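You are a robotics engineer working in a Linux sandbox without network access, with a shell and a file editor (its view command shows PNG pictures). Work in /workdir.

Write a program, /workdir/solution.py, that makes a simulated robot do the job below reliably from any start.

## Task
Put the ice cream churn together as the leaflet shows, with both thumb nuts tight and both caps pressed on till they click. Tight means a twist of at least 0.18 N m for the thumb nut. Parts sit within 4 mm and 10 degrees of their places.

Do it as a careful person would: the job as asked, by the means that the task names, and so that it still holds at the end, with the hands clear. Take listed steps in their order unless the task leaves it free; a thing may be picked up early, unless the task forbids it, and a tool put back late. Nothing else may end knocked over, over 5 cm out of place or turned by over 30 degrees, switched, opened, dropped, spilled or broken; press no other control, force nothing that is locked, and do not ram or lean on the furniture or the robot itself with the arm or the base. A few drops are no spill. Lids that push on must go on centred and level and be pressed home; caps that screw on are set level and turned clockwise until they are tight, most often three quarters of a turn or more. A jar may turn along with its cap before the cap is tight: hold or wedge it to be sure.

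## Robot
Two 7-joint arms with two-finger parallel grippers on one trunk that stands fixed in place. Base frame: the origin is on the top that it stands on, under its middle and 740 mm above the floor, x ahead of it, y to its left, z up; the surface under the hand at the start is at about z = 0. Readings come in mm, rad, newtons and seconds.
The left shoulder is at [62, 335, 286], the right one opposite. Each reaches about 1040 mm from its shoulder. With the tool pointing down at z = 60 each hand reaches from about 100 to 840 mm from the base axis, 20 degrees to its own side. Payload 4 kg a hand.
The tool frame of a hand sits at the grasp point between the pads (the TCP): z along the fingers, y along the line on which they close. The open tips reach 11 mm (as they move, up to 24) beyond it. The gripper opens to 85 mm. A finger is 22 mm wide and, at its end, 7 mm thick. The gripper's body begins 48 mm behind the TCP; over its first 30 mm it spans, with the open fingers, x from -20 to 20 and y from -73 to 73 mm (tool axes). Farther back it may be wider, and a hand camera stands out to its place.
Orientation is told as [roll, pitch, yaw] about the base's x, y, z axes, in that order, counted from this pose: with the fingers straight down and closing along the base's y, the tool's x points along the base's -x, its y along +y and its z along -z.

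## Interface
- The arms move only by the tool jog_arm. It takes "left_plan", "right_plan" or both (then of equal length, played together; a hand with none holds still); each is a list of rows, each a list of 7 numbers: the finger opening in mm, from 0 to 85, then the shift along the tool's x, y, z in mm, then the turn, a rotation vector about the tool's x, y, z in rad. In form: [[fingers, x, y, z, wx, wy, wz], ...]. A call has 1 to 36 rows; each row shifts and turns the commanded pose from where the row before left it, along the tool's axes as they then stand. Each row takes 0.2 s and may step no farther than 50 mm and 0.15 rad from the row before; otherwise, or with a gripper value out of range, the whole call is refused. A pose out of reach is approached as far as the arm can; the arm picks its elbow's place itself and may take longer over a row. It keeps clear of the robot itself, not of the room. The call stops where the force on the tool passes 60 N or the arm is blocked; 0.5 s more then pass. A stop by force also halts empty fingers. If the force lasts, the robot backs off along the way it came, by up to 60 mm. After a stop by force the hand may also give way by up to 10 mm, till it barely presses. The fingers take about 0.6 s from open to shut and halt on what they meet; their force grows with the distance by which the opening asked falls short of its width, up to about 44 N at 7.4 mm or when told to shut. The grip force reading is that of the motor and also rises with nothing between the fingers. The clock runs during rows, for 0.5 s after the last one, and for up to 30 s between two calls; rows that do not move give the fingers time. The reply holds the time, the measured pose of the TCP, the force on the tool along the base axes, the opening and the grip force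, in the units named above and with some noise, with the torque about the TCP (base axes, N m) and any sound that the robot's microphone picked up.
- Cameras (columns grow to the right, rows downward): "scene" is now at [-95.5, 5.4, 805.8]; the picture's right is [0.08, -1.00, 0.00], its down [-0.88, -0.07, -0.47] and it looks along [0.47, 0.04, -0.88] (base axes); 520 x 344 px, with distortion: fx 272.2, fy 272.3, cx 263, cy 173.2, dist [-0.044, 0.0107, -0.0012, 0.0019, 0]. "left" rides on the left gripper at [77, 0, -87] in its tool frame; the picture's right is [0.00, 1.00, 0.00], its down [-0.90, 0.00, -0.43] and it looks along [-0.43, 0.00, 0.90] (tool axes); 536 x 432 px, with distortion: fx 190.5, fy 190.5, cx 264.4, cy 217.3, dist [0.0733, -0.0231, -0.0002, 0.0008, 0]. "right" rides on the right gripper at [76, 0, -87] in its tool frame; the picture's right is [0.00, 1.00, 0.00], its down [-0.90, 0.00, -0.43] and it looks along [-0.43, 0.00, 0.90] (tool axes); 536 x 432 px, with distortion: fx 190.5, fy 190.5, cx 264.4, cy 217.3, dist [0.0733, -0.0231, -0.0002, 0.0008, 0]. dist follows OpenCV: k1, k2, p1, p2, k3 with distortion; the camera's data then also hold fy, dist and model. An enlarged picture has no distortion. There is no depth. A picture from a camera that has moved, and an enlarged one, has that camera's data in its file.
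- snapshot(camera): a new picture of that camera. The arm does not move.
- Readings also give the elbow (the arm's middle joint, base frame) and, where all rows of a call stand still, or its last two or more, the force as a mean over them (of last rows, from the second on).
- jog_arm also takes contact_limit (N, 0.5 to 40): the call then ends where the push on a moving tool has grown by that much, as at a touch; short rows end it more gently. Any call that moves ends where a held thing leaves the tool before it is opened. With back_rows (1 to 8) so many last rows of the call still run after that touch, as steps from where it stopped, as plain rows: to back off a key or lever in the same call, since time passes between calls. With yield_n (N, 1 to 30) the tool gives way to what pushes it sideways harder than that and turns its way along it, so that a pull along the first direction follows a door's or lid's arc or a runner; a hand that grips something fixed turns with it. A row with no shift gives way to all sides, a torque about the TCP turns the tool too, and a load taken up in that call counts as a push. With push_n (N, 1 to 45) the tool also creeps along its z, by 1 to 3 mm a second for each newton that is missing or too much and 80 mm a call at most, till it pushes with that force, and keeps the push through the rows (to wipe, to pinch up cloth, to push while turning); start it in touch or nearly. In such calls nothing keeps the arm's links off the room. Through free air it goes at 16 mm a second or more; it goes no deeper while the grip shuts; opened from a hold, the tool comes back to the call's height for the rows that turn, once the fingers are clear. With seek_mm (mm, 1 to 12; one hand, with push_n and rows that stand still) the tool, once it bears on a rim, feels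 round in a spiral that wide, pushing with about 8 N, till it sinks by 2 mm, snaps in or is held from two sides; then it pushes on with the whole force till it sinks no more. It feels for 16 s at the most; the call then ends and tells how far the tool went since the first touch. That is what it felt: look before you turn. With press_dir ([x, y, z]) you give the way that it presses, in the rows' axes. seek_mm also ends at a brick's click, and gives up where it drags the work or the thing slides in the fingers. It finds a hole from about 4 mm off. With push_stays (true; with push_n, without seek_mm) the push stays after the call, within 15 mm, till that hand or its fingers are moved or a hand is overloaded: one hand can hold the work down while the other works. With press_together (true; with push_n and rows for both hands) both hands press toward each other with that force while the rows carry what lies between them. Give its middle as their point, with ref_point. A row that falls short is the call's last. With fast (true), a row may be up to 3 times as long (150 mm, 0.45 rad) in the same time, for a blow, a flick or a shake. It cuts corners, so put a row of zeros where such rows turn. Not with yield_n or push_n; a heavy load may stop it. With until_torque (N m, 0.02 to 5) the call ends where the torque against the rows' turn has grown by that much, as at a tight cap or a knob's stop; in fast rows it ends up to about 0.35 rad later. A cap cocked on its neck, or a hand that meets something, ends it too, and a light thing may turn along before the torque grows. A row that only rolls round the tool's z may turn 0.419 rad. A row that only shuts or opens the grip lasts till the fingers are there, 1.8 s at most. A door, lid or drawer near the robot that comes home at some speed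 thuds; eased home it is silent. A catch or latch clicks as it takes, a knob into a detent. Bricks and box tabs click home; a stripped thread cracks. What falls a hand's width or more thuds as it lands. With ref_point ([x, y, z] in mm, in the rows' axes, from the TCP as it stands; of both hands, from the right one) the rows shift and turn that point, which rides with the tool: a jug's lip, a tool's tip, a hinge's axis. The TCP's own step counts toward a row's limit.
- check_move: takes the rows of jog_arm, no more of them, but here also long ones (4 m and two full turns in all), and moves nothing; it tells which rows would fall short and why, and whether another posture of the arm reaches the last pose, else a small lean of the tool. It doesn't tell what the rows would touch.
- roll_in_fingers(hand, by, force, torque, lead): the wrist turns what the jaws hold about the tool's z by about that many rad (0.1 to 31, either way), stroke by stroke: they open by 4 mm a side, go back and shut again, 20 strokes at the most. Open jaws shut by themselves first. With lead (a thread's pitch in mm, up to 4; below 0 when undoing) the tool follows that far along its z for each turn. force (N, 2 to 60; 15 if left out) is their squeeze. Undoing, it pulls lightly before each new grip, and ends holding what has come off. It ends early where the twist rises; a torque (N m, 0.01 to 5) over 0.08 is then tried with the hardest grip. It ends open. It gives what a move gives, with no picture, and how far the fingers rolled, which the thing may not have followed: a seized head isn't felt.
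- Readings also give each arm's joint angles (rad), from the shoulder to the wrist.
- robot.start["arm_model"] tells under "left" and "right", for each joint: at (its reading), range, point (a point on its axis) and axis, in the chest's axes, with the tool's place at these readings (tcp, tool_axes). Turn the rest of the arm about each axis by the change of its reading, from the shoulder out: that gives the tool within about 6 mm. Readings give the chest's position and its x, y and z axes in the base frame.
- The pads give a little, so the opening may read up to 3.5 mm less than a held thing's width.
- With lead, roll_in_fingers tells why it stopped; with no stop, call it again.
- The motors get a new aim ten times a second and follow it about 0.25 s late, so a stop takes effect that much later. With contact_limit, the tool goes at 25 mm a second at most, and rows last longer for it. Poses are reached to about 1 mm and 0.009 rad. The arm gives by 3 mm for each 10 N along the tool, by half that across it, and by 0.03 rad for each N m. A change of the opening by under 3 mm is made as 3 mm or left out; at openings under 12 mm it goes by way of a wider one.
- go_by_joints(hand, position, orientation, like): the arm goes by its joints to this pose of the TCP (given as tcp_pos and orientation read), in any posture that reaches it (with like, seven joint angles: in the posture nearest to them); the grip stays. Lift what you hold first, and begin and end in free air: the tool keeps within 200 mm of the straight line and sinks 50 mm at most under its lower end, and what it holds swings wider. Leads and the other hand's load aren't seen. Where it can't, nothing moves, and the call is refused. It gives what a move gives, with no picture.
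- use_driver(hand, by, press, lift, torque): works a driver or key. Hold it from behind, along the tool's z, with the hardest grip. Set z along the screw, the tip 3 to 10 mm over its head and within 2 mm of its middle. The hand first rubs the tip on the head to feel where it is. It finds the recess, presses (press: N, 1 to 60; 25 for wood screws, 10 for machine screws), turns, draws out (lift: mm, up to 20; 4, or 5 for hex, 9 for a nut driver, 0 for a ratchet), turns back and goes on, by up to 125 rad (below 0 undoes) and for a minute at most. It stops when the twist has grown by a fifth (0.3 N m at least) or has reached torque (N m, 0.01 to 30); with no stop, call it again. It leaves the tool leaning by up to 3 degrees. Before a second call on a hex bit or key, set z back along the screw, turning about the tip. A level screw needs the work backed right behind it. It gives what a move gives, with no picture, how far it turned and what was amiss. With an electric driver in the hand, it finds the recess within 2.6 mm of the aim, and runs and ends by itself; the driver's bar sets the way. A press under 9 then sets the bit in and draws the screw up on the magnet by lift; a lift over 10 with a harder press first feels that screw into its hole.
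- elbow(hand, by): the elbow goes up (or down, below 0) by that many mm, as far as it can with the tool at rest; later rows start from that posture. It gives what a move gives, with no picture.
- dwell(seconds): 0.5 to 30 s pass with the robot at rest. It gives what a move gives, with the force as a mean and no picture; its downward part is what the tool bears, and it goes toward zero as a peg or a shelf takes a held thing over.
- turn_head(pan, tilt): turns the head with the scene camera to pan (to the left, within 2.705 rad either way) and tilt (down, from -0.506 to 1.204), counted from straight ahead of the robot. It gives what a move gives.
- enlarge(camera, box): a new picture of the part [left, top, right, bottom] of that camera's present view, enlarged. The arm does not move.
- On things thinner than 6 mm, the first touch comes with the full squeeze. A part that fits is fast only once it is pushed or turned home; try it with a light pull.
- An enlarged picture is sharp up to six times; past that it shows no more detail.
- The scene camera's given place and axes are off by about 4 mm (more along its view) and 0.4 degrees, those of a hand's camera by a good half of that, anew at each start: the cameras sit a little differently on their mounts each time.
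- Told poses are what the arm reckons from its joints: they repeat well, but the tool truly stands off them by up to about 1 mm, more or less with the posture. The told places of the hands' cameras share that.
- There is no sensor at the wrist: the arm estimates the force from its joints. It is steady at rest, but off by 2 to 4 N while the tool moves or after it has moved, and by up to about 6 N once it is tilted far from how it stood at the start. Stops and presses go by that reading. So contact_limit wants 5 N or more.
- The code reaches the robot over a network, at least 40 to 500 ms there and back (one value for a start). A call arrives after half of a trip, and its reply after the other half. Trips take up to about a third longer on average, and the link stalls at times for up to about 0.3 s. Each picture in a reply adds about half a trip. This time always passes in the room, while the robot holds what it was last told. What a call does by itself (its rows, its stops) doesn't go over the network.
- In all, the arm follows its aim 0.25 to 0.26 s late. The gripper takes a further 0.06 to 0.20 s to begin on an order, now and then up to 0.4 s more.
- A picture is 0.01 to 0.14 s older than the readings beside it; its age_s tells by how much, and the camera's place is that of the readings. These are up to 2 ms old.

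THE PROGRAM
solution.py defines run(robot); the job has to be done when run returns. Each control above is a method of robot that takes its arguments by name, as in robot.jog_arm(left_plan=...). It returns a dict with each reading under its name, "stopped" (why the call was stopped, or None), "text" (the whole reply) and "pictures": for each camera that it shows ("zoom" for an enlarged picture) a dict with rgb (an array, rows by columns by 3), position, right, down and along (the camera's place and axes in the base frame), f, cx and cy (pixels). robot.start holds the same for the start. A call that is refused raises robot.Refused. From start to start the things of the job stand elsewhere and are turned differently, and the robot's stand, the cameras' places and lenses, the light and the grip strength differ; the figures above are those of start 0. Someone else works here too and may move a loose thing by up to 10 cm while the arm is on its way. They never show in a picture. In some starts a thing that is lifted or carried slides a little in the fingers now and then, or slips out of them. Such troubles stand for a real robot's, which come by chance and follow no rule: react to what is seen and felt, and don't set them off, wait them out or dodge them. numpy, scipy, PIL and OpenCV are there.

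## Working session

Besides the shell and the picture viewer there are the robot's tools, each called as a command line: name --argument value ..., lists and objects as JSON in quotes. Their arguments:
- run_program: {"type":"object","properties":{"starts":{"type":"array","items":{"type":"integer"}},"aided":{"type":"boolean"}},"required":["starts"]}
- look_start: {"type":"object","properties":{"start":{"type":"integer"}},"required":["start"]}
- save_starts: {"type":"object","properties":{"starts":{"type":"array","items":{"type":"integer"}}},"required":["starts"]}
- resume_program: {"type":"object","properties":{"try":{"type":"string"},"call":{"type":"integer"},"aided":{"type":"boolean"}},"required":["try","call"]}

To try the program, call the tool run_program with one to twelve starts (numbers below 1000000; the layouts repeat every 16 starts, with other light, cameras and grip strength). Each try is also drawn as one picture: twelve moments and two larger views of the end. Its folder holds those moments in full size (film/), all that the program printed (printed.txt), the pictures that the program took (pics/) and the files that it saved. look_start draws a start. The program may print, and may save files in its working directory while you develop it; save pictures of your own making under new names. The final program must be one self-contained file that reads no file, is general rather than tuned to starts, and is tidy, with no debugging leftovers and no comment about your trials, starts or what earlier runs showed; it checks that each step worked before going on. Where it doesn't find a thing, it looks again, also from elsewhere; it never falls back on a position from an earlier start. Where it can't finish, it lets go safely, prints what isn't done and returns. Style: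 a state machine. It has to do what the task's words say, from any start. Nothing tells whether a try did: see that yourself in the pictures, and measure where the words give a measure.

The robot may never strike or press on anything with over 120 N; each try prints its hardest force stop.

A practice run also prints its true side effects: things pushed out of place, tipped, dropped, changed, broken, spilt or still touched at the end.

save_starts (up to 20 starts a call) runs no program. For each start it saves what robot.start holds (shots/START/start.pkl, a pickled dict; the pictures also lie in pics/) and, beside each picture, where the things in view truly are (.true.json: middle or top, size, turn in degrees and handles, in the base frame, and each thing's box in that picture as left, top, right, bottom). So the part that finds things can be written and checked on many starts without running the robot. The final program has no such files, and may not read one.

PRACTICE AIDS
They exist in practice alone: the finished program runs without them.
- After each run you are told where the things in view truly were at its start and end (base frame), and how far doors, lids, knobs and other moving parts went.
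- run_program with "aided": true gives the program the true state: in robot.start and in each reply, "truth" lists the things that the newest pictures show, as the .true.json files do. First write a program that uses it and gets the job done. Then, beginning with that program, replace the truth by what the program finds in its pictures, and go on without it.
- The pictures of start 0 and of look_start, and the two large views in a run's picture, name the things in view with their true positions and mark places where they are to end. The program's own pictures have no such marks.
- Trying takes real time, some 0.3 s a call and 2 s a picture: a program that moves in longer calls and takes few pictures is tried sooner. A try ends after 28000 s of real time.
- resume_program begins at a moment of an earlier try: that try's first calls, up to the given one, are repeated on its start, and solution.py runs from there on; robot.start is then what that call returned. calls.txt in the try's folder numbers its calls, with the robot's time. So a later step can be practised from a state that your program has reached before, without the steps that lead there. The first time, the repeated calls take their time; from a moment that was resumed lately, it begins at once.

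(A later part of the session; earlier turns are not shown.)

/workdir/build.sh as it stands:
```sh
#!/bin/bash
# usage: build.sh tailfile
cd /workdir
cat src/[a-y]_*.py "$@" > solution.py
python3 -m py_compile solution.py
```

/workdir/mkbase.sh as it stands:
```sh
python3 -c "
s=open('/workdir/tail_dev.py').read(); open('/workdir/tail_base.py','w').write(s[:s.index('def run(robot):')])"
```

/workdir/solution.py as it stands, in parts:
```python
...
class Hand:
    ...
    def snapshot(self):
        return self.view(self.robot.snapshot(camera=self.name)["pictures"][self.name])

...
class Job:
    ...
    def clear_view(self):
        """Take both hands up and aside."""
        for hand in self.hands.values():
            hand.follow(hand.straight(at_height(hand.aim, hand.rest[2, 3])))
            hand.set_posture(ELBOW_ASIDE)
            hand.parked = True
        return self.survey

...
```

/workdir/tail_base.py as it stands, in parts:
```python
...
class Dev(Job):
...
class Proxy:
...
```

run_program --starts '[32,33,34,35,36,37,38,39]' --aided true

```text
start 32: the program crashed; ended at 0 s after 2 calls; force stops 0; side effects: none; picture: runs/031_start32/film.png
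truly, at the start (base frame, mm): churn tub middle [414.0, 6.0, 81.0], turned 114.0 degrees; cream can middle [286.0, -184.0, 53.0], turned -147.0 degrees; dasher shaft middle [81.0, -152.0, 83.0], turned 45.0 degrees; can lid middle [192.0, 115.0, 13.0], turned 179.0 degrees; wooden scraper middle [198.0, -269.0, 51.0], turned 45.0 degrees; wooden scraper middle [156.0, -226.0, 51.0], turned 45.0 degrees; bridge bar middle [401.0, 272.0, 5.0], turned 43.0 degrees; bearing collar middle [673.0, 368.0, 4.0], turned 103.0 degrees; crank arm middle [570.0, 159.0, 37.0], turned 3.0 degrees; crank grip middle [535.0, 365.0, 25.0], turned -71.0 degrees; thumb nut middle [462.0, 181.0, 8.0], turned 91.0 degrees; thumb nut middle [534.0, 291.0, 8.0], turned 151.0 degrees; shaft cap middle [617.0, 82.0, 9.0], turned -31.0 degrees; leaflet middle [353.0, 497.0, 133.0], turned 42.0 degrees
truly, at the end (base frame, mm): churn tub middle [414.0, 6.0, 81.0], turned 114.0 degrees; cream can middle [286.0, -184.0, 53.0], turned -147.0 degrees; dasher shaft middle [81.0, -152.0, 83.0], turned 45.0 degrees; can lid middle [192.0, 115.0, 13.0], turned 179.0 degrees; wooden scraper middle [198.0, -269.0, 51.0], turned 45.0 degrees; wooden scraper middle [156.0, -226.0, 51.0], turned 45.0 degrees; bridge bar middle [401.0, 272.0, 5.0], turned 43.0 degrees; bearing collar middle [673.0, 368.0, 4.0], turned 103.0 degrees; crank arm middle [570.0, 159.0, 37.0], turned 3.0 degrees; crank grip middle [535.0, 365.0, 25.0], turned -71.0 degrees; thumb nut middle [462.0, 181.0, 8.0], turned 91.0 degrees; thumb nut middle [534.0, 291.0, 8.0], turned 151.0 degrees; shaft cap middle [617.0, 82.0, 9.0], turned -31.0 degrees; leaflet middle [353.0, 497.0, 133.0], turned 42.0 degrees
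left [ 2.06 -0.69  1.32  1.64  0.67  1.67  2.41] [193.  557.1 615. ] [  0.05 357.28 342.     3.1   -0.  ] [-0.05  0.11  0.    1.63  0.    1.4  -3.1 ]
right [ 0.2   0.45 -0.62  1.24  0.25  1.53  2.36] [ 235.9 -300.9  666.9] [  0.59 471.86 347.7    2.55  -0.  ] [0.59 0.38 0.   1.25 0.   1.51 2.55]
clock: 0.0
left_tcp_pos: [421.8, 343.8, 342.0]
left_orientation: [0.0, -0.002, 0.002]
left_wrist_force: [0.0, 0.0, 0.0]
left_wrist_torque: [0.0, 0.0, 0.0]
left_finger_gap: 85.2
left_gripper_force: 0.0
left_joint angles: [2.063, -0.688, 1.318, 1.641, 0.667, 1.674, 2.407]
left_elbow: [193.0, 557.1, 615.0]
right_tcp_pos: [454.0, -73.8, 347.7]
right_orientation: [0.002, -0.002, 0.0]
right_wrist_force: [0.0, 0.0, 0.0]
right_wrist_torque: [0.0, 0.0, 0.0]
right_finger_gap: 85.2
right_gripper_force: 0.0
right_joint angles: [0.202, 0.445, -0.62, 1.237, 0.253, 1.532, 2.358]
right_elbow: [235.9, -300.9, 666.9]
chest position: [0.2, -0.1, 285.7]
chest axes: [[1.0, 0.0, 0.0], [0.0, 1.0, 0.0], [0.0, 0.0, 1.0]]
head pan, tilt: [0.019, 1.068]
Traceback (most recent call last):
  File "solution.py", line 1590, in run
    poses=h.route(h.from_polar((-1.35,618,141,-1.01,0)),np.array(job.fixtures+[(241,134,110,183)]))
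          ^^^^^^^
AttributeError: 'Hand' object has no attribute 'route'. Did you mean: 'routes'?

start 33: the program crashed; ended at 0 s after 2 calls; force stops 0; side effects: none; picture: runs/031_start33/film.png
truly, at the start (base frame, mm): churn tub middle [359.0, 17.0, 81.0], turned -59.0 degrees; cream can middle [151.0, -57.0, 53.0], turned -47.0 degrees; dasher shaft middle [81.0, -152.0, 83.0], turned 45.0 degrees; can lid middle [285.0, -215.0, 13.0], turned 150.0 degrees; wooden scraper middle [198.0, -269.0, 51.0], turned 45.0 degrees; wooden scraper middle [156.0, -226.0, 51.0], turned 45.0 degrees; bridge bar middle [539.0, 269.0, 5.0], turned 114.0 degrees; bearing collar middle [695.0, 220.0, 4.0], turned -133.0 degrees; crank arm middle [192.0, 222.0, 37.0], turned 162.0 degrees; crank grip middle [658.0, 116.0, 25.0], turned -177.0 degrees; thumb nut middle [288.0, 204.0, 8.0], turned 49.0 degrees; thumb nut middle [625.0, 324.0, 8.0], turned -27.0 degrees; shaft cap middle [682.0, 284.0, 9.0], turned 6.0 degrees; grip cap middle [488.0, 168.0, 8.0], turned 49.0 degrees; leaflet middle [390.0, 488.0, 133.0], turned 48.0 degrees
truly, at the end (base frame, mm): churn tub middle [359.0, 17.0, 81.0], turned -59.0 degrees; cream can middle [151.0, -57.0, 53.0], turned -47.0 degrees; dasher shaft middle [81.0, -152.0, 83.0], turned 45.0 degrees; can lid middle [285.0, -215.0, 13.0], turned 150.0 degrees; wooden scraper middle [198.0, -269.0, 51.0], turned 45.0 degrees; wooden scraper middle [156.0, -226.0, 51.0], turned 45.0 degrees; bridge bar middle [539.0, 269.0, 5.0], turned 114.0 degrees; bearing collar middle [695.0, 220.0, 4.0], turned -133.0 degrees; crank arm middle [192.0, 222.0, 37.0], turned 162.0 degrees; crank grip middle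 [658.0, 116.0, 25.0], turned -177.0 degrees; thumb nut middle [288.0, 204.0, 8.0], turned 49.0 degrees; thumb nut middle [625.0, 324.0, 8.0], turned -27.0 degrees; shaft cap middle [682.0, 284.0, 9.0], turned 6.0 degrees; grip cap middle [488.0, 168.0, 8.0], turned 49.0 degrees; leaflet middle [390.0, 488.0, 133.0], turned 48.0 degrees
left [-0.83  0.43 -1.24  1.65  0.42  1.36  2.67] [168.9 463.  670.2] [ -0.04 385.96 297.7   -3.1   -0.  ] [0.04 0.2  0.   1.66 0.   1.28 3.1 ]
right [ 0.47  0.21 -0.27  1.43  0.05  1.51  2.41] [ 139.  -296.1  697.9] [  0.69 396.13 370.1    2.45   0.  ] [0.69 0.2  0.   1.43 0.   1.51 2.45]
clock: 0.0
left_tcp_pos: [441.7, 317.1, 297.7]
left_orientation: [0.0, -0.002, 0.0]
left_wrist_force: [0.0, 0.0, 0.0]
left_wrist_torque: [0.0, 0.0, 0.0]
left_finger_gap: 85.2
left_gripper_force: 0.1
left_joint angles: [-0.826, 0.435, -1.236, 1.648, 0.419, 1.36, 2.669]
left_elbow: [168.9, 463.0, 670.2]
right_tcp_pos: [367.3, -81.8, 370.1]
right_orientation: [0.0, 0.0, 0.0]
right_wrist_force: [0.0, 0.0, 0.0]
right_wrist_torque: [0.0, 0.0, 0.0]
right_finger_gap: 85.2
right_gripper_force: 0.1
right_joint angles: [0.468, 0.208, -0.267, 1.429, 0.054, 1.513, 2.409]
right_elbow: [139.0, -296.1, 697.9]
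chest position: [-0.0, 0.1, 285.8]
chest axes: [[1.0, 0.0002, 0.0], [-0.0002, 1.0, 0.0], [0.0, 0.0, 1.0]]
head pan, tilt: [0.155, 1.093]
Traceback (most recent call last):
  File "solution.py", line 1590, in run
    poses=h.route(h.from_polar((-1.35,618,141,-1.01,0)),np.array(job.fixtures+[(241,134,110,183)]))
          ^^^^^^^
AttributeError: 'Hand' object has no attribute 'route'. Did you mean: 'routes'?

start 34: the program crashed; ended at 0 s after 2 calls; force stops 0; side effects: none; picture: runs/031_start34/film.png
truly, at the start (base frame, mm): churn tub middle [392.0, 27.0, 81.0], turned -28.0 degrees; cream can middle [167.0, -58.0, 53.0], turned -154.0 degrees; dasher shaft middle [81.0, -152.0, 83.0], turned 45.0 degrees; can lid middle [301.0, -188.0, 13.0], turned 51.0 degrees; wooden scraper middle [198.0, -269.0, 51.0], turned 45.0 degrees; wooden scraper middle [156.0, -226.0, 51.0], turned 45.0 degrees; bridge bar middle [547.0, 292.0, 5.0], turned -127.0 degrees; bearing collar middle [586.0, 106.0, 4.0], turned 124.0 degrees; crank arm middle [648.0, 156.0, 37.0], turned -180.0 degrees; crank grip middle [627.0, 263.0, 25.0], turned 62.0 degrees; thumb nut middle [728.0, 180.0, 8.0], turned 141.0 degrees; thumb nut middle [301.0, 195.0, 8.0], turned -47.0 degrees; shaft cap middle [769.0, 368.0, 9.0], turned 165.0 degrees; grip cap middle [775.0, 240.0, 8.0], turned 106.0 degrees; leaflet middle [369.0, 471.0, 133.0], turned 39.0 degrees
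truly, at the end (base frame, mm): churn tub middle [392.0, 27.0, 81.0], turned -28.0 degrees; cream can middle [167.0, -58.0, 53.0], turned -154.0 degrees; dasher shaft middle [81.0, -152.0, 83.0], turned 45.0 degrees; can lid middle [301.0, -188.0, 13.0], turned 51.0 degrees; wooden scraper middle [198.0, -269.0, 51.0], turned 45.0 degrees; wooden scraper middle [156.0, -226.0, 51.0], turned 45.0 degrees; bridge bar middle [547.0, 292.0, 5.0], turned -127.0 degrees; bearing collar middle [586.0, 106.0, 4.0], turned 124.0 degrees; crank arm middle [648.0, 156.0, 37.0], turned -180.0 degrees; crank grip middle [627.0, 263.0, 25.0], turned 62.0 degrees; thumb nut middle [728.0, 180.0, 8.0], turned 141.0 degrees; thumb nut middle [301.0, 195.0, 8.0], turned -47.0 degrees; shaft cap middle [769.0, 368.0, 9.0], turned 165.0 degrees; grip cap middle [775.0, 240.0, 8.0], turned 106.0 degrees; leaflet middle [369.0, 471.0, 133.0], turned 39.0 degrees
left [ 2.1  -0.78  1.41  1.61  0.77  1.65  2.46] [217.  574.2 590.2] [  0.12 395.47 311.3    3.02  -0.  ] [-0.12  0.22  0.    1.6   0.    1.33 -3.02]
right [ 0.67  0.43  1.04  1.49 -0.38  1.44 -2.76] [ 208.1 -223.9  665. ] [ -0.   435.9  311.2   -3.14  -0.  ] [-0.    0.31  0.    1.47  0.    1.36 -3.14]
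clock: 0.0
left_tcp_pos: [457.3, 373.3, 311.3]
left_orientation: [0.0, -0.002, -0.002]
left_wrist_force: [0.0, 0.0, 0.0]
left_wrist_torque: [0.0, 0.0, 0.0]
left_finger_gap: 85.2
left_gripper_force: 0.1
left_joint angles: [2.105, -0.777, 1.408, 1.614, 0.766, 1.653, 2.461]
left_elbow: [217.0, 574.2, 590.2]
right_tcp_pos: [499.1, -335.5, 311.2]
right_orientation: [0.0, -0.002, 0.0]
right_wrist_force: [0.0, 0.0, 0.0]
right_wrist_torque: [0.0, 0.0, 0.0]
right_finger_gap: 85.2
right_gripper_force: 0.0
right_joint angles: [0.668, 0.433, 1.044, 1.487, -0.375, 1.435, -2.756]
right_elbow: [208.1, -223.9, 665.0]
chest position: [-0.1, 0.1, 285.8]
chest axes: [[1.0, 0.0, 0.0], [0.0, 1.0, 0.0], [0.0, 0.0, 1.0]]
head pan, tilt: [-0.26, 1.066]
Traceback (most recent call last):
  File "solution.py", line 1590, in run
    poses=h.route(h.from_polar((-1.35,618,141,-1.01,0)),np.array(job.fixtures+[(241,134,110,183)]))
          ^^^^^^^
AttributeError: 'Hand' object has no attribute 'route'. Did you mean: 'routes'?

start 35: the program crashed; ended at 0 s after 2 calls; force stops 0; side effects: none; picture: runs/031_start35/film.png
truly, at the start (base frame, mm): churn tub middle [241.0, 134.0, 81.0], turned -52.0 degrees; cream can middle [390.0, -98.0, 53.0], turned -22.0 degrees; dasher shaft middle [81.0, -152.0, 83.0], turned 45.0 degrees; can lid middle [297.0, -201.0, 13.0], turned -50.0 degrees; wooden scraper middle [198.0, -269.0, 51.0], turned 45.0 degrees; wooden scraper middle [156.0, -226.0, 51.0], turned 45.0 degrees; bridge bar middle [555.0, 436.0, 5.0], turned 41.0 degrees; bearing collar middle [491.0, 69.0, 4.0], turned 101.0 degrees; crank arm middle [548.0, 228.0, 37.0], turned -164.0 degrees; crank grip middle [577.0, 367.0, 25.0], turned -104.0 degrees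; thumb nut middle [475.0, 164.0, 8.0], turned -171.0 degrees; thumb nut middle [668.0, 156.0, 8.0], turned -114.0 degrees; shaft cap middle [380.0, 49.0, 9.0], turned -81.0 degrees; grip cap middle [298.0, 259.0, 8.0], turned -68.0 degrees; leaflet middle [417.0, 507.0, 133.0], turned 43.0 degrees
truly, at the end (base frame, mm): churn tub middle [241.0, 134.0, 81.0], turned -52.0 degrees; cream can middle [390.0, -98.0, 53.0], turned -22.0 degrees; dasher shaft middle [81.0, -152.0, 83.0], turned 45.0 degrees; can lid middle [297.0, -201.0, 13.0], turned -50.0 degrees; wooden scraper middle [198.0, -269.0, 51.0], turned 45.0 degrees; wooden scraper middle [156.0, -226.0, 51.0], turned 45.0 degrees; bridge bar middle [555.0, 436.0, 5.0], turned 41.0 degrees; bearing collar middle [491.0, 69.0, 4.0], turned 101.0 degrees; crank arm middle [548.0, 228.0, 37.0], turned -164.0 degrees; crank grip middle [577.0, 367.0, 25.0], turned -104.0 degrees; thumb nut middle [475.0, 164.0, 8.0], turned -171.0 degrees; thumb nut middle [668.0, 156.0, 8.0], turned -114.0 degrees; shaft cap middle [380.0, 49.0, 9.0], turned -81.0 degrees; grip cap middle [298.0, 259.0, 8.0], turned -68.0 degrees; leaflet middle [417.0, 507.0, 133.0], turned 43.0 degrees
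left [ 0.47  0.5   1.11  1.39 -0.45  1.52 -2.53] [248.1 244.  651.8] [  0.19 453.66 324.2    2.95   0.  ] [-0.19  0.35  0.    1.38  0.    1.42 -2.95]
right [ 0.87  0.4   0.03  1.18 -0.01  1.56  2.3 ] [ 170.1 -207.8  673.1] [  0.87 478.89 362.2    2.28  -0.  ] [0.87 0.4  0.   1.17 0.   1.57 2.28]
clock: 0.0
left_tcp_pos: [508.2, 419.4, 324.2]
left_orientation: [0.0, 0.0, 0.0]
left_wrist_force: [0.0, 0.0, 0.0]
left_wrist_torque: [0.0, 0.0, 0.0]
left_finger_gap: 85.2
left_gripper_force: 0.0
left_joint angles: [0.473, 0.499, 1.115, 1.391, -0.445, 1.52, -2.529]
left_elbow: [248.1, 244.0, 651.8]
right_tcp_pos: [374.8, 31.0, 362.2]
right_orientation: [0.002, -0.002, 0.0]
right_wrist_force: [0.0, 0.0, 0.0]
right_wrist_torque: [0.0, 0.0, 0.0]
right_finger_gap: 85.2
right_gripper_force: 0.0
right_joint angles: [0.867, 0.4, 0.028, 1.176, -0.01, 1.564, 2.3]
right_elbow: [170.1, -207.8, 673.1]
chest position: [0.1, -0.0, 285.7]
chest axes: [[1.0, 0.0002, 0.0], [-0.0002, 1.0, 0.0], [0.0, 0.0, 1.0]]
head pan, tilt: [0.136, 1.096]
Traceback (most recent call last):
  File "solution.py", line 1590, in run
    poses=h.route(h.from_polar((-1.35,618,141,-1.01,0)),np.array(job.fixtures+[(241,134,110,183)]))
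          ^^^^^^^
AttributeError: 'Hand' object has no attribute 'route'. Did you mean: 'routes'?

start 36: the program crashed; ended at 0 s after 2 calls; force stops 0; side effects: none; picture: runs/031_start36/film.png
truly, at the start (base frame, mm): churn tub middle [364.0, 60.0, 81.0], turned 45.0 degrees; cream can middle [203.0, -97.0, 53.0], turned -141.0 degrees; dasher shaft middle [81.0, -152.0, 83.0], turned 45.0 degrees; can lid middle [445.0, -107.0, 13.0], turned 143.0 degrees; wooden scraper middle [198.0, -269.0, 51.0], turned 45.0 degrees; wooden scraper middle [156.0, -226.0, 51.0], turned 45.0 degrees; bridge bar middle [606.0, 444.0, 5.0], turned -126.0 degrees; bearing collar middle [253.0, 230.0, 4.0], turned -171.0 degrees; crank arm middle [222.0, 115.0, 37.0], turned -134.0 degrees; crank grip middle [458.0, 346.0, 25.0], turned 159.0 degrees; thumb nut middle [513.0, 223.0, 8.0], turned 30.0 degrees; thumb nut middle [578.0, 110.0, 8.0], turned -67.0 degrees; shaft cap middle [426.0, 208.0, 9.0], turned -115.0 degrees; grip cap middle [741.0, 287.0, 8.0], turned 52.0 degrees; leaflet middle [376.0, 472.0, 133.0], turned 44.0 degrees
truly, at the end (base frame, mm): churn tub middle [364.0, 60.0, 81.0], turned 45.0 degrees; cream can middle [203.0, -97.0, 53.0], turned -141.0 degrees; dasher shaft middle [81.0, -152.0, 83.0], turned 45.0 degrees; can lid middle [445.0, -107.0, 13.0], turned 143.0 degrees; wooden scraper middle [198.0, -269.0, 51.0], turned 45.0 degrees; wooden scraper middle [156.0, -226.0, 51.0], turned 45.0 degrees; bridge bar middle [606.0, 444.0, 5.0], turned -126.0 degrees; bearing collar middle [253.0, 230.0, 4.0], turned -171.0 degrees; crank arm middle [222.0, 115.0, 37.0], turned -134.0 degrees; crank grip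 middle [458.0, 346.0, 25.0], turned 159.0 degrees; thumb nut middle [513.0, 223.0, 8.0], turned 30.0 degrees; thumb nut middle [578.0, 110.0, 8.0], turned -67.0 degrees; shaft cap middle [426.0, 208.0, 9.0], turned -115.0 degrees; grip cap middle [741.0, 287.0, 8.0], turned 52.0 degrees; leaflet middle [376.0, 472.0, 133.0], turned 44.0 degrees
left [ 0.05  0.24  0.5   1.42 -0.12  1.51 -2.69] [164.  330.9 693.1] [  0.31 409.35 362.9    2.83   0.  ] [-0.31  0.23  0.    1.41  0.    1.5  -2.83]
right [-0.77  0.81 -1.45  1.59  0.81  1.47  2.42] [ 268.2 -546.9  581.1] [ -0.   443.   244.2   -3.14   0.  ] [-0.    0.38  0.    1.6   0.    1.17 -3.14]
clock: 0.0
left_tcp_pos: [450.0, 460.5, 362.9]
left_orientation: [0.0, 0.0, -0.003]
left_wrist_force: [0.0, 0.0, 0.0]
left_wrist_torque: [0.0, 0.0, 0.0]
left_finger_gap: 85.2
left_gripper_force: 0.0
left_joint angles: [0.051, 0.243, 0.504, 1.422, -0.117, 1.506, -2.69]
left_elbow: [164.0, 330.9, 693.1]
right_tcp_pos: [499.3, -335.3, 244.2]
right_orientation: [0.0, 0.0, 0.0]
right_wrist_force: [0.0, 0.0, 0.0]
right_wrist_torque: [0.0, 0.0, 0.0]
right_finger_gap: 85.2
right_gripper_force: 0.1
right_joint angles: [-0.77, 0.808, -1.445, 1.587, 0.806, 1.47, 2.416]
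right_elbow: [268.2, -546.9, 581.1]
chest position: [-0.0, -0.2, 285.8]
chest axes: [[1.0, 0.0, 0.0], [0.0, 1.0, 0.0], [0.0, 0.0, 1.0]]
head pan, tilt: [-0.087, 0.99]
Traceback (most recent call last):
  File "solution.py", line 1590, in run
    poses=h.route(h.from_polar((-1.35,618,141,-1.01,0)),np.array(job.fixtures+[(241,134,110,183)]))
          ^^^^^^^
AttributeError: 'Hand' object has no attribute 'route'. Did you mean: 'routes'?

start 37: the program crashed; ended at 0 s after 2 calls; force stops 0; side effects: none; picture: runs/031_start37/film.png
truly, at the start (base frame, mm): churn tub middle [222.0, 106.0, 81.0], turned -23.0 degrees; cream can middle [177.0, -118.0, 53.0], turned 167.0 degrees; dasher shaft middle [165.0, -250.0, 83.0], turned 90.0 degrees; can lid middle [331.0, -107.0, 13.0], turned -119.0 degrees; wooden scraper middle [330.0, -250.0, 51.0], turned 90.0 degrees; wooden scraper middle [270.0, -250.0, 51.0], turned 90.0 degrees; bridge bar middle [174.0, 429.0, 5.0], turned 98.0 degrees; bearing collar middle [310.0, 327.0, 4.0], turned -149.0 degrees; crank arm middle [393.0, 36.0, 37.0], turned -85.0 degrees; crank grip middle [394.0, 457.0, 25.0], turned 35.0 degrees; thumb nut middle [259.0, 558.0, 8.0], turned 103.0 degrees; thumb nut middle [396.0, 253.0, 8.0], turned 87.0 degrees; shaft cap middle [299.0, 447.0, 9.0], turned -135.0 degrees; grip cap middle [227.0, 269.0, 8.0], turned -95.0 degrees
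truly, at the end (base frame, mm): churn tub middle [222.0, 106.0, 81.0], turned -23.0 degrees; cream can middle [177.0, -118.0, 53.0], turned 167.0 degrees; dasher shaft middle [165.0, -250.0, 83.0], turned 90.0 degrees; can lid middle [331.0, -107.0, 13.0], turned -119.0 degrees; wooden scraper middle [330.0, -250.0, 51.0], turned 90.0 degrees; wooden scraper middle [270.0, -250.0, 51.0], turned 90.0 degrees; bridge bar middle [174.0, 429.0, 5.0], turned 98.0 degrees; bearing collar middle [310.0, 327.0, 4.0], turned -149.0 degrees; crank arm middle [393.0, 36.0, 37.0], turned -85.0 degrees; crank grip middle [394.0, 457.0, 25.0], turned 35.0 degrees; thumb nut middle [259.0, 558.0, 8.0], turned 103.0 degrees; thumb nut middle [396.0, 253.0, 8.0], turned 87.0 degrees; shaft cap middle [299.0, 447.0, 9.0], turned -135.0 degrees; grip cap middle [227.0, 269.0, 8.0], turned -95.0 degrees
left [ 0.21  0.2   0.7   1.47 -0.13  1.52 -2.65] [145.  318.8 698. ] [  0.33 385.31 371.4    2.81  -0.  ] [-0.33  0.17  0.    1.46  0.    1.51 -2.81]
right [ 0.88  0.42  0.03  1.28 -0.01  1.44  2.29] [ 174.  -201.1  670. ] [  0.88 483.58 318.5    2.27   0.  ] [0.88 0.42 0.   1.28 0.   1.44 2.27]
clock: 0.0
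left_tcp_pos: [425.7, 460.7, 371.4]
left_orientation: [0.0, -0.002, -0.002]
left_wrist_force: [0.0, 0.0, 0.0]
left_wrist_torque: [0.0, 0.0, 0.0]
left_finger_gap: 85.3
left_gripper_force: 0.0
left_joint angles: [0.209, 0.195, 0.702, 1.473, -0.126, 1.518, -2.651]
left_elbow: [145.0, 318.8, 698.0]
right_tcp_pos: [374.1, 37.9, 318.5]
right_orientation: [0.0, 0.002, 0.0]
right_wrist_force: [0.0, 0.0, 0.0]
right_wrist_torque: [0.0, 0.0, 0.0]
right_finger_gap: 85.3
right_gripper_force: 0.1
right_joint angles: [0.88, 0.421, 0.03, 1.283, -0.014, 1.438, 2.292]
right_elbow: [174.0, -201.1, 670.0]
chest position: [0.3, -0.1, 285.6]
chest axes: [[1.0, -0.0002, 0.0], [0.0002, 1.0, 0.0], [0.0, 0.0, 1.0]]
head pan, tilt: [0.206, 1.136]
Traceback (most recent call last):
  File "solution.py", line 1590, in run
    poses=h.route(h.from_polar((-1.35,618,141,-1.01,0)),np.array(job.fixtures+[(241,134,110,183)]))
          ^^^^^^^
AttributeError: 'Hand' object has no attribute 'route'. Did you mean: 'routes'?

start 38: the program crashed; ended at 1 s after 2 calls; force stops 0; side effects: none; picture: runs/031_start38/film.png
truly, at the start (base frame, mm): churn tub middle [150.0, 134.0, 81.0], turned 93.0 degrees; cream can middle [-50.0, 134.0, 53.0], turned 9.0 degrees; dasher shaft middle [115.0, -200.0, 83.0], turned 90.0 degrees; can lid middle [333.0, 85.0, 13.0], turned -110.0 degrees; wooden scraper middle [280.0, -200.0, 51.0], turned 90.0 degrees; wooden scraper middle [220.0, -200.0, 51.0], turned 90.0 degrees; bridge bar middle [83.0, 571.0, 5.0], turned 86.0 degrees; bearing collar middle [206.0, 392.0, 4.0], turned -129.0 degrees; crank arm middle [322.0, 609.0, 37.0], turned 165.0 degrees; crank grip middle [270.0, 291.0, 25.0], turned -132.0 degrees; thumb nut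 middle [368.0, 403.0, 8.0], turned 178.0 degrees; thumb nut middle [178.0, 464.0, 8.0], turned 71.0 degrees; shaft cap middle [237.0, 561.0, 9.0], turned -170.0 degrees; grip cap middle [221.0, 470.0, 8.0], turned -96.0 degrees
truly, at the end (base frame, mm): churn tub middle [150.0, 134.0, 81.0], turned 93.0 degrees; cream can middle [-50.0, 134.0, 53.0], turned 9.0 degrees; dasher shaft middle [115.0, -200.0, 83.0], turned 90.0 degrees; can lid middle [333.0, 85.0, 13.0], turned -110.0 degrees; wooden scraper middle [280.0, -200.0, 51.0], turned 90.0 degrees; wooden scraper middle [220.0, -200.0, 51.0], turned 90.0 degrees; bridge bar middle [83.0, 571.0, 5.0], turned 86.0 degrees; bearing collar middle [206.0, 392.0, 4.0], turned -129.0 degrees; crank arm middle [322.0, 609.0, 37.0], turned 165.0 degrees; crank grip middle [270.0, 291.0, 25.0], turned -132.0 degrees; thumb nut middle [368.0, 403.0, 8.0], turned 178.0 degrees; thumb nut middle [178.0, 464.0, 8.0], turned 71.0 degrees; shaft cap middle [237.0, 561.0, 9.0], turned -170.0 degrees; grip cap middle [221.0, 470.0, 8.0], turned -96.0 degrees
left [-0.09  0.11  0.41  1.55 -0.04  1.49 -2.64] [107. 340. 704.] [  0.43 358.65 369.9    2.71   0.  ] [-0.43  0.11  0.    1.54  0.    1.49 -2.71]
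right [0.9  0.47 0.   1.26 0.   1.41 2.24] [ 183.1 -184.1  661. ] [  0.91 500.82 301.5    2.23   0.  ] [0.91 0.47 0.   1.26 0.   1.41 2.23]
clock: 0.0
left_tcp_pos: [385.0, 486.0, 369.9]
left_orientation: [0.0, 0.0, 0.0]
left_wrist_force: [0.0, 0.0, 0.0]
left_wrist_torque: [0.0, 0.0, 0.0]
left_finger_gap: 85.2
left_gripper_force: 0.1
left_joint angles: [-0.091, 0.108, 0.412, 1.55, -0.044, 1.494, -2.637]
left_elbow: [107.0, 340.0, 704.0]
right_tcp_pos: [370.8, 62.7, 301.5]
right_orientation: [0.0, 0.0, 0.0]
right_wrist_force: [0.0, 0.0, 0.0]
right_wrist_torque: [0.0, 0.0, 0.0]
right_finger_gap: 85.2
right_gripper_force: 0.1
right_joint angles: [0.899, 0.469, 0.0, 1.26, 0.0, 1.41, 2.243]
right_elbow: [183.1, -184.1, 661.0]
chest position: [-0.0, -0.0, 285.9]
chest axes: [[1.0, -0.0002, 0.0], [0.0002, 1.0, 0.0], [0.0, 0.0, 1.0]]
head pan, tilt: [0.468, 1.194]
Traceback (most recent call last):
  File "solution.py", line 1590, in run
    poses=h.route(h.from_polar((-1.35,618,141,-1.01,0)),np.array(job.fixtures+[(241,134,110,183)]))
          ^^^^^^^
AttributeError: 'Hand' object has no attribute 'route'. Did you mean: 'routes'?

start 39: the program crashed; ended at 1 s after 2 calls; force stops 0; side effects: none; picture: runs/031_start39/film.png
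truly, at the start (base frame, mm): churn tub middle [364.0, 60.0, 81.0], turned 45.0 degrees; cream can middle [168.0, -59.0, 53.0], turned -121.0 degrees; dasher shaft middle [81.0, -152.0, 83.0], turned 45.0 degrees; can lid middle [404.0, -153.0, 13.0], turned 77.0 degrees; wooden scraper middle [198.0, -269.0, 51.0], turned 45.0 degrees; wooden scraper middle [156.0, -226.0, 51.0], turned 45.0 degrees; bridge bar middle [565.0, 379.0, 5.0], turned -128.0 degrees; bearing collar middle [467.0, 191.0, 4.0], turned 61.0 degrees; crank arm middle [781.0, 274.0, 37.0], turned -138.0 degrees; crank grip middle [545.0, 149.0, 25.0], turned 3.0 degrees; thumb nut middle [263.0, 195.0, 8.0], turned -9.0 degrees; thumb nut middle [461.0, -45.0, 8.0], turned -169.0 degrees; shaft cap middle [681.0, 275.0, 9.0], turned -142.0 degrees; grip cap middle [400.0, 226.0, 8.0], turned -108.0 degrees; leaflet middle [360.0, 500.0, 133.0], turned 35.0 degrees
truly, at the end (base frame, mm): churn tub middle [364.0, 60.0, 81.0], turned 45.0 degrees; cream can middle [168.0, -59.0, 53.0], turned -121.0 degrees; dasher shaft middle [81.0, -152.0, 83.0], turned 45.0 degrees; can lid middle [404.0, -153.0, 13.0], turned 77.0 degrees; wooden scraper middle [198.0, -269.0, 51.0], turned 45.0 degrees; wooden scraper middle [156.0, -226.0, 51.0], turned 45.0 degrees; bridge bar middle [565.0, 379.0, 5.0], turned -128.0 degrees; bearing collar middle [467.0, 191.0, 4.0], turned 61.0 degrees; crank arm middle [781.0, 274.0, 37.0], turned -138.0 degrees; crank grip middle [545.0, 149.0, 25.0], turned 3.0 degrees; thumb nut middle [263.0, 195.0, 8.0], turned -9.0 degrees; thumb nut middle [461.0, -45.0, 8.0], turned -169.0 degrees; shaft cap middle [681.0, 275.0, 9.0], turned -142.0 degrees; grip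 cap middle [400.0, 226.0, 8.0], turned -108.0 degrees; leaflet middle [360.0, 500.0, 133.0], turned 35.0 degrees
left [ 1.89 -0.62  1.28  1.66  0.6   1.66  2.53] [145.1 555.1 631. ] [  0.13 335.06 354.6    3.02   0.  ] [-0.13  0.06  0.    1.65  0.    1.44 -3.02]
right [ 0.32  0.39 -0.38  1.28  0.14  1.5   2.46] [ 213.  -286.1  674.9] [  0.58 465.24 343.4    2.57   0.  ] [0.58 0.37 0.   1.28 0.   1.49 2.57]
clock: 0.0
left_tcp_pos: [397.4, 371.0, 354.6]
left_orientation: [0.0, 0.0, 0.002]
left_wrist_force: [0.0, 0.0, 0.0]
left_wrist_torque: [0.0, 0.0, 0.0]
left_finger_gap: 85.3
left_gripper_force: 0.0
left_joint angles: [1.89, -0.623, 1.276, 1.663, 0.597, 1.663, 2.527]
left_elbow: [145.1, 555.1, 631.0]
right_tcp_pos: [452.0, -82.1, 343.4]
right_orientation: [0.002, 0.0, 0.0]
right_wrist_force: [0.0, 0.0, 0.0]
right_wrist_torque: [0.0, 0.0, 0.0]
right_finger_gap: 85.3
right_gripper_force: 0.0
right_joint angles: [0.318, 0.394, -0.382, 1.278, 0.143, 1.496, 2.459]
right_elbow: [213.0, -286.1, 674.9]
chest position: [-0.0, -0.2, 285.8]
chest axes: [[1.0, 0.0002, 0.0], [-0.0002, 1.0, 0.0], [0.0, 0.0, 1.0]]
head pan, tilt: [0.178, 1.054]
Traceback (most recent call last):
  File "solution.py", line 1590, in run
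    poses=h.route(h.from_polar((-1.35,618,141,-1.01,0)),np.array(job.fixtures+[(241,134,110,183)]))
          ^^^^^^^
AttributeError: 'Hand' object has no attribute 'route'. Did you mean: 'routes'?
```

```bash
cd /workdir && chmod +x mkbase.sh && ./mkbase.sh && cat > tail_x.py <<'E'
def run(robot):
    P=Proxy(robot); job=Dev(P); out={'start':{k:v for k,v in robot.start.items() if k!='pictures'},'views':[],'truth':list(robot.start['truth'])}
    job.clear_view()
    def rec(cam,tiles):
        r=robot.snapshot(camera=cam); pic=r['pictures'][cam]; out['truth']+=r['truth']
        H,W=pic['rgb'].shape[:2]; zs=[]
        for i in range(3 if tiles else 0):
            for j in range(3):
                if cam!='scene' and i==2: continue
                box=[int(max(0,j*W/3-4)),int(max(0,i*H/3-3)),int(min(W,(j+1)*W/3+4)),int(min(H,(i+1)*H/3+3))]
                zs.append((box,robot.enlarge(camera=cam,box=box)['pictures']['zoom']))
        out['views'].append(dict(cam=cam,pic=pic,zooms=zs,reply={k:v for k,v in r.items() if k!='pictures'}))
    for pan in (0,0.7,-0.7):
        robot.turn_head(pan=pan,tilt=1.1); rec('scene',True)
    robot.turn_head(pan=0,tilt=1.1)
    for n in ('left','right'): rec(n,True)
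    pickle.dump(out,open('survey.pkl','wb'))
E
./build.sh tail_base.py tail_x.py; tail -5 solution.py
```

```text
    for pan in (0,0.7,-0.7):
        robot.turn_head(pan=pan,tilt=1.1); rec('scene',True)
    robot.turn_head(pan=0,tilt=1.1)
    for n in ('left','right'): rec(n,True)
    pickle.dump(out,open('survey.pkl','wb'))
```

run_program --starts '[32,33,34,35,36,37,38,39]' --aided true

```text
start 32: the program ran to its end; ended at 34 s after 52 calls; force stops 0; side effects: none; picture: runs/032_start32/film.png
truly, at the start (base frame, mm): churn tub middle [414.0, 6.0, 81.0], turned 114.0 degrees; cream can middle [286.0, -184.0, 53.0], turned -147.0 degrees; dasher shaft middle [81.0, -152.0, 83.0], turned 45.0 degrees; can lid middle [192.0, 115.0, 13.0], turned 179.0 degrees; wooden scraper middle [198.0, -269.0, 51.0], turned 45.0 degrees; wooden scraper middle [156.0, -226.0, 51.0], turned 45.0 degrees; bridge bar middle [401.0, 272.0, 5.0], turned 43.0 degrees; bearing collar middle [673.0, 368.0, 4.0], turned 103.0 degrees; crank arm middle [570.0, 159.0, 37.0], turned 3.0 degrees; crank grip middle [535.0, 365.0, 25.0], turned -71.0 degrees; thumb nut middle [462.0, 181.0, 8.0], turned 91.0 degrees; thumb nut middle [534.0, 291.0, 8.0], turned 151.0 degrees; shaft cap middle [617.0, 82.0, 9.0], turned -31.0 degrees; leaflet middle [353.0, 497.0, 133.0], turned 42.0 degrees
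truly, at the end (base frame, mm): churn tub middle [414.0, 6.0, 81.0], turned 114.0 degrees; cream can middle [286.0, -184.0, 53.0], turned -147.0 degrees; dasher shaft middle [81.0, -152.0, 83.0], turned 45.0 degrees; can lid middle [192.0, 115.0, 13.0], turned 179.0 degrees; wooden scraper middle [198.0, -269.0, 51.0], turned 45.0 degrees; wooden scraper middle [156.0, -226.0, 51.0], turned 45.0 degrees; bridge bar middle [401.0, 272.0, 5.0], turned 43.0 degrees; bearing collar middle [673.0, 368.0, 4.0], turned 103.0 degrees; crank arm middle [570.0, 159.0, 37.0], turned 3.0 degrees; crank grip middle [535.0, 365.0, 25.0], turned -71.0 degrees; thumb nut middle [462.0, 181.0, 8.0], turned 91.0 degrees; thumb nut middle [534.0, 291.0, 8.0], turned 151.0 degrees; shaft cap middle [617.0, 82.0, 9.0], turned -31.0 degrees; grip cap middle [688.0, 149.0, 8.0], turned -170.0 degrees; leaflet middle [353.0, 497.0, 133.0], turned 42.0 degrees

start 33: the program ran to its end; ended at 36 s after 52 calls; force stops 0; side effects: none; picture: runs/032_start33/film.png
truly, at the start (base frame, mm): churn tub middle [359.0, 17.0, 81.0], turned -59.0 degrees; cream can middle [151.0, -57.0, 53.0], turned -47.0 degrees; dasher shaft middle [81.0, -152.0, 83.0], turned 45.0 degrees; can lid middle [285.0, -215.0, 13.0], turned 150.0 degrees; wooden scraper middle [198.0, -269.0, 51.0], turned 45.0 degrees; wooden scraper middle [156.0, -226.0, 51.0], turned 45.0 degrees; bridge bar middle [539.0, 269.0, 5.0], turned 114.0 degrees; bearing collar middle [695.0, 220.0, 4.0], turned -133.0 degrees; crank arm middle [192.0, 222.0, 37.0], turned 162.0 degrees; crank grip middle [658.0, 116.0, 25.0], turned -177.0 degrees; thumb nut middle [288.0, 204.0, 8.0], turned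 49.0 degrees; thumb nut middle [625.0, 324.0, 8.0], turned -27.0 degrees; shaft cap middle [682.0, 284.0, 9.0], turned 6.0 degrees; grip cap middle [488.0, 168.0, 8.0], turned 49.0 degrees; leaflet middle [390.0, 488.0, 133.0], turned 48.0 degrees
truly, at the end (base frame, mm): churn tub middle [359.0, 17.0, 81.0], turned -59.0 degrees; cream can middle [151.0, -57.0, 53.0], turned -47.0 degrees; dasher shaft middle [81.0, -152.0, 83.0], turned 45.0 degrees; can lid middle [285.0, -215.0, 13.0], turned 150.0 degrees; wooden scraper middle [198.0, -269.0, 51.0], turned 45.0 degrees; wooden scraper middle [156.0, -226.0, 51.0], turned 45.0 degrees; bridge bar middle [539.0, 269.0, 5.0], turned 114.0 degrees; bearing collar middle [695.0, 220.0, 4.0], turned -133.0 degrees; crank arm middle [192.0, 222.0, 37.0], turned 162.0 degrees; crank grip middle [658.0, 116.0, 25.0], turned -177.0 degrees; thumb nut middle [288.0, 204.0, 8.0], turned 49.0 degrees; thumb nut middle [625.0, 324.0, 8.0], turned -27.0 degrees; shaft cap middle [682.0, 284.0, 9.0], turned 6.0 degrees; grip cap middle [488.0, 168.0, 8.0], turned 49.0 degrees; leaflet middle [390.0, 488.0, 133.0], turned 48.0 degrees

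start 34: the program ran to its end; ended at 33 s after 52 calls; force stops 0; side effects: none; picture: runs/032_start34/film.png
truly, at the start (base frame, mm): churn tub middle [392.0, 27.0, 81.0], turned -28.0 degrees; cream can middle [167.0, -58.0, 53.0], turned -154.0 degrees; dasher shaft middle [81.0, -152.0, 83.0], turned 45.0 degrees; can lid middle [301.0, -188.0, 13.0], turned 51.0 degrees; wooden scraper middle [198.0, -269.0, 51.0], turned 45.0 degrees; wooden scraper middle [156.0, -226.0, 51.0], turned 45.0 degrees; bridge bar middle [547.0, 292.0, 5.0], turned -127.0 degrees; bearing collar middle [586.0, 106.0, 4.0], turned 124.0 degrees; crank arm middle [648.0, 156.0, 37.0], turned -180.0 degrees; crank grip middle [627.0, 263.0, 25.0], turned 62.0 degrees; thumb nut middle [728.0, 180.0, 8.0], turned 141.0 degrees; thumb nut middle [301.0, 195.0, 8.0], turned -47.0 degrees; shaft cap middle [769.0, 368.0, 9.0], turned 165.0 degrees; grip cap middle [775.0, 240.0, 8.0], turned 106.0 degrees; leaflet middle [369.0, 471.0, 133.0], turned 39.0 degrees
truly, at the end (base frame, mm): churn tub middle [392.0, 27.0, 81.0], turned -28.0 degrees; cream can middle [167.0, -58.0, 53.0], turned -154.0 degrees; dasher shaft middle [81.0, -152.0, 83.0], turned 45.0 degrees; can lid middle [301.0, -188.0, 13.0], turned 51.0 degrees; wooden scraper middle [198.0, -269.0, 51.0], turned 45.0 degrees; wooden scraper middle [156.0, -226.0, 51.0], turned 45.0 degrees; bridge bar middle [547.0, 292.0, 5.0], turned -127.0 degrees; bearing collar middle [586.0, 106.0, 4.0], turned 124.0 degrees; crank arm middle [648.0, 156.0, 37.0], turned -180.0 degrees; crank grip middle [627.0, 263.0, 25.0], turned 62.0 degrees; thumb nut middle [728.0, 180.0, 8.0], turned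 141.0 degrees; thumb nut middle [301.0, 195.0, 8.0], turned -47.0 degrees; shaft cap middle [769.0, 368.0, 9.0], turned 165.0 degrees; grip cap middle [775.0, 240.0, 8.0], turned 106.0 degrees; leaflet middle [369.0, 471.0, 133.0], turned 39.0 degrees

start 35: the program ran to its end; ended at 30 s after 52 calls; force stops 0; side effects: none; picture: runs/032_start35/film.png
truly, at the start (base frame, mm): churn tub middle [241.0, 134.0, 81.0], turned -52.0 degrees; cream can middle [390.0, -98.0, 53.0], turned -22.0 degrees; dasher shaft middle [81.0, -152.0, 83.0], turned 45.0 degrees; can lid middle [297.0, -201.0, 13.0], turned -50.0 degrees; wooden scraper middle [198.0, -269.0, 51.0], turned 45.0 degrees; wooden scraper middle [156.0, -226.0, 51.0], turned 45.0 degrees; bridge bar middle [555.0, 436.0, 5.0], turned 41.0 degrees; bearing collar middle [491.0, 69.0, 4.0], turned 101.0 degrees; crank arm middle [548.0, 228.0, 37.0], turned -164.0 degrees; crank grip middle [577.0, 367.0, 25.0], turned -104.0 degrees; thumb nut middle [475.0, 164.0, 8.0], turned -171.0 degrees; thumb nut middle [668.0, 156.0, 8.0], turned -114.0 degrees; shaft cap middle [380.0, 49.0, 9.0], turned -81.0 degrees; grip cap middle [298.0, 259.0, 8.0], turned -68.0 degrees; leaflet middle [417.0, 507.0, 133.0], turned 43.0 degrees
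truly, at the end (base frame, mm): churn tub middle [241.0, 134.0, 81.0], turned -52.0 degrees; cream can middle [390.0, -98.0, 53.0], turned -22.0 degrees; dasher shaft middle [81.0, -152.0, 83.0], turned 45.0 degrees; can lid middle [297.0, -201.0, 13.0], turned -50.0 degrees; wooden scraper middle [198.0, -269.0, 51.0], turned 45.0 degrees; wooden scraper middle [156.0, -226.0, 51.0], turned 45.0 degrees; bridge bar middle [555.0, 436.0, 5.0], turned 41.0 degrees; bearing collar middle [491.0, 69.0, 4.0], turned 101.0 degrees; crank arm middle [548.0, 228.0, 37.0], turned -164.0 degrees; crank grip middle [577.0, 367.0, 25.0], turned -104.0 degrees; thumb nut middle [475.0, 164.0, 8.0], turned -171.0 degrees; thumb nut middle [668.0, 156.0, 8.0], turned -114.0 degrees; shaft cap middle [380.0, 49.0, 9.0], turned -81.0 degrees; leaflet middle [417.0, 507.0, 133.0], turned 43.0 degrees

start 36: the program ran to its end; ended at 31 s after 52 calls; force stops 0; side effects: none; picture: runs/032_start36/film.png
truly, at the start (base frame, mm): churn tub middle [364.0, 60.0, 81.0], turned 45.0 degrees; cream can middle [203.0, -97.0, 53.0], turned -141.0 degrees; dasher shaft middle [81.0, -152.0, 83.0], turned 45.0 degrees; can lid middle [445.0, -107.0, 13.0], turned 143.0 degrees; wooden scraper middle [198.0, -269.0, 51.0], turned 45.0 degrees; wooden scraper middle [156.0, -226.0, 51.0], turned 45.0 degrees; bridge bar middle [606.0, 444.0, 5.0], turned -126.0 degrees; bearing collar middle [253.0, 230.0, 4.0], turned -171.0 degrees; crank arm middle [222.0, 115.0, 37.0], turned -134.0 degrees; crank grip middle [458.0, 346.0, 25.0], turned 159.0 degrees; thumb nut middle [513.0, 223.0, 8.0], turned 30.0 degrees; thumb nut middle [578.0, 110.0, 8.0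], turned -67.0 degrees; shaft cap middle [426.0, 208.0, 9.0], turned -115.0 degrees; grip cap middle [741.0, 287.0, 8.0], turned 52.0 degrees; leaflet middle [376.0, 472.0, 133.0], turned 44.0 degrees
truly, at the end (base frame, mm): churn tub middle [364.0, 60.0, 81.0], turned 45.0 degrees; cream can middle [203.0, -97.0, 53.0], turned -141.0 degrees; dasher shaft middle [81.0, -152.0, 83.0], turned 45.0 degrees; can lid middle [445.0, -107.0, 13.0], turned 143.0 degrees; wooden scraper middle [198.0, -269.0, 51.0], turned 45.0 degrees; wooden scraper middle [156.0, -226.0, 51.0], turned 45.0 degrees; bridge bar middle [606.0, 444.0, 5.0], turned -126.0 degrees; bearing collar middle [253.0, 230.0, 4.0], turned -171.0 degrees; crank arm middle [222.0, 115.0, 37.0], turned -134.0 degrees; crank grip middle [458.0, 346.0, 25.0], turned 159.0 degrees; thumb nut middle [513.0, 223.0, 8.0], turned 30.0 degrees; thumb nut middle [578.0, 110.0, 8.0], turned -67.0 degrees; shaft cap middle [426.0, 208.0, 9.0], turned -115.0 degrees; grip cap middle [741.0, 287.0, 8.0], turned 52.0 degrees; leaflet middle [376.0, 472.0, 133.0], turned 44.0 degrees

start 37: the program ran to its end; ended at 32 s after 52 calls; force stops 0; side effects: none; picture: runs/032_start37/film.png
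truly, at the start (base frame, mm): churn tub middle [222.0, 106.0, 81.0], turned -23.0 degrees; cream can middle [177.0, -118.0, 53.0], turned 167.0 degrees; dasher shaft middle [165.0, -250.0, 83.0], turned 90.0 degrees; can lid middle [331.0, -107.0, 13.0], turned -119.0 degrees; wooden scraper middle [330.0, -250.0, 51.0], turned 90.0 degrees; wooden scraper middle [270.0, -250.0, 51.0], turned 90.0 degrees; bridge bar middle [174.0, 429.0, 5.0], turned 98.0 degrees; bearing collar middle [310.0, 327.0, 4.0], turned -149.0 degrees; crank arm middle [393.0, 36.0, 37.0], turned -85.0 degrees; crank grip middle [394.0, 457.0, 25.0], turned 35.0 degrees; thumb nut middle [259.0, 558.0, 8.0], turned 103.0 degrees; thumb nut middle [396.0, 253.0, 8.0], turned 87.0 degrees; shaft cap middle [299.0, 447.0, 9.0], turned -135.0 degrees; grip cap middle [227.0, 269.0, 8.0], turned -95.0 degrees
truly, at the end (base frame, mm): churn tub middle [222.0, 106.0, 81.0], turned -23.0 degrees; cream can middle [177.0, -118.0, 53.0], turned 167.0 degrees; dasher shaft middle [165.0, -250.0, 83.0], turned 90.0 degrees; can lid middle [331.0, -107.0, 13.0], turned -119.0 degrees; wooden scraper middle [330.0, -250.0, 51.0], turned 90.0 degrees; wooden scraper middle [270.0, -250.0, 51.0], turned 90.0 degrees; bridge bar middle [174.0, 429.0, 5.0], turned 98.0 degrees; bearing collar middle [310.0, 327.0, 4.0], turned -149.0 degrees; crank arm middle [393.0, 36.0, 37.0], turned -85.0 degrees; crank grip middle [394.0, 457.0, 25.0], turned 35.0 degrees; thumb nut middle [259.0, 558.0, 8.0], turned 103.0 degrees; thumb nut middle [396.0, 253.0, 8.0], turned 87.0 degrees; shaft cap middle [299.0, 447.0, 9.0], turned -135.0 degrees; grip cap middle [227.0, 269.0, 8.0], turned -95.0 degrees

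start 38: the program ran to its end; ended at 45 s after 52 calls; force stops 0; side effects: none; picture: runs/032_start38/film.png
truly, at the start (base frame, mm): churn tub middle [150.0, 134.0, 81.0], turned 93.0 degrees; cream can middle [-50.0, 134.0, 53.0], turned 9.0 degrees; dasher shaft middle [115.0, -200.0, 83.0], turned 90.0 degrees; can lid middle [333.0, 85.0, 13.0], turned -110.0 degrees; wooden scraper middle [280.0, -200.0, 51.0], turned 90.0 degrees; wooden scraper middle [220.0, -200.0, 51.0], turned 90.0 degrees; bridge bar middle [83.0, 571.0, 5.0], turned 86.0 degrees; bearing collar middle [206.0, 392.0, 4.0], turned -129.0 degrees; crank arm middle [322.0, 609.0, 37.0], turned 165.0 degrees; crank grip middle [270.0, 291.0, 25.0], turned -132.0 degrees; thumb nut middle [368.0, 403.0, 8.0], turned 178.0 degrees; thumb nut middle [178.0, 464.0, 8.0], turned 71.0 degrees; shaft cap middle [237.0, 561.0, 9.0], turned -170.0 degrees; grip cap middle [221.0, 470.0, 8.0], turned -96.0 degrees
truly, at the end (base frame, mm): churn tub middle [150.0, 134.0, 81.0], turned 93.0 degrees; cream can middle [-50.0, 134.0, 53.0], turned 9.0 degrees; dasher shaft middle [115.0, -200.0, 83.0], turned 90.0 degrees; can lid middle [333.0, 85.0, 13.0], turned -110.0 degrees; wooden scraper middle [280.0, -200.0, 51.0], turned 90.0 degrees; wooden scraper middle [220.0, -200.0, 51.0], turned 90.0 degrees; bridge bar middle [83.0, 571.0, 5.0], turned 86.0 degrees; bearing collar middle [206.0, 392.0, 4.0], turned -129.0 degrees; crank arm middle [322.0, 609.0, 37.0], turned 165.0 degrees; crank grip middle [270.0, 291.0, 25.0], turned -132.0 degrees; thumb nut middle [368.0, 403.0, 8.0], turned 178.0 degrees; thumb nut middle [178.0, 464.0, 8.0], turned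 71.0 degrees; shaft cap middle [237.0, 561.0, 9.0], turned -170.0 degrees; grip cap middle [221.0, 470.0, 8.0], turned -96.0 degrees

start 39: the program ran to its end; ended at 43 s after 52 calls; force stops 0; side effects: none; picture: runs/032_start39/film.png
truly, at the start (base frame, mm): churn tub middle [364.0, 60.0, 81.0], turned 45.0 degrees; cream can middle [168.0, -59.0, 53.0], turned -121.0 degrees; dasher shaft middle [81.0, -152.0, 83.0], turned 45.0 degrees; can lid middle [404.0, -153.0, 13.0], turned 77.0 degrees; wooden scraper middle [198.0, -269.0, 51.0], turned 45.0 degrees; wooden scraper middle [156.0, -226.0, 51.0], turned 45.0 degrees; bridge bar middle [565.0, 379.0, 5.0], turned -128.0 degrees; bearing collar middle [467.0, 191.0, 4.0], turned 61.0 degrees; crank arm middle [781.0, 274.0, 37.0], turned -138.0 degrees; crank grip middle [545.0, 149.0, 25.0], turned 3.0 degrees; thumb nut middle [263.0, 195.0, 8.0], turned -9.0 degrees; thumb nut middle [461.0, -45.0, 8.0], turned -169.0 degrees; shaft cap middle [681.0, 275.0, 9.0], turned -142.0 degrees; grip cap middle [400.0, 226.0, 8.0], turned -108.0 degrees; leaflet middle [360.0, 500.0, 133.0], turned 35.0 degrees
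truly, at the end (base frame, mm): churn tub middle [364.0, 60.0, 81.0], turned 45.0 degrees; cream can middle [168.0, -59.0, 53.0], turned -121.0 degrees; dasher shaft middle [81.0, -152.0, 83.0], turned 45.0 degrees; can lid middle [404.0, -153.0, 13.0], turned 77.0 degrees; wooden scraper middle [198.0, -269.0, 51.0], turned 45.0 degrees; wooden scraper middle [156.0, -226.0, 51.0], turned 45.0 degrees; bridge bar middle [565.0, 379.0, 5.0], turned -128.0 degrees; bearing collar middle [467.0, 191.0, 4.0], turned 61.0 degrees; crank arm middle [781.0, 274.0, 37.0], turned -138.0 degrees; crank grip middle [545.0, 149.0, 25.0], turned 3.0 degrees; thumb nut middle [263.0, 195.0, 8.0], turned -9.0 degrees; thumb nut middle [461.0, -45.0, 8.0], turned -169.0 degrees; shaft cap middle [681.0, 275.0, 9.0], turned -142.0 degrees; grip cap middle [400.0, 226.0, 8.0], turned -108.0 degrees; leaflet middle [360.0, 500.0, 133.0], turned 35.0 degrees
```

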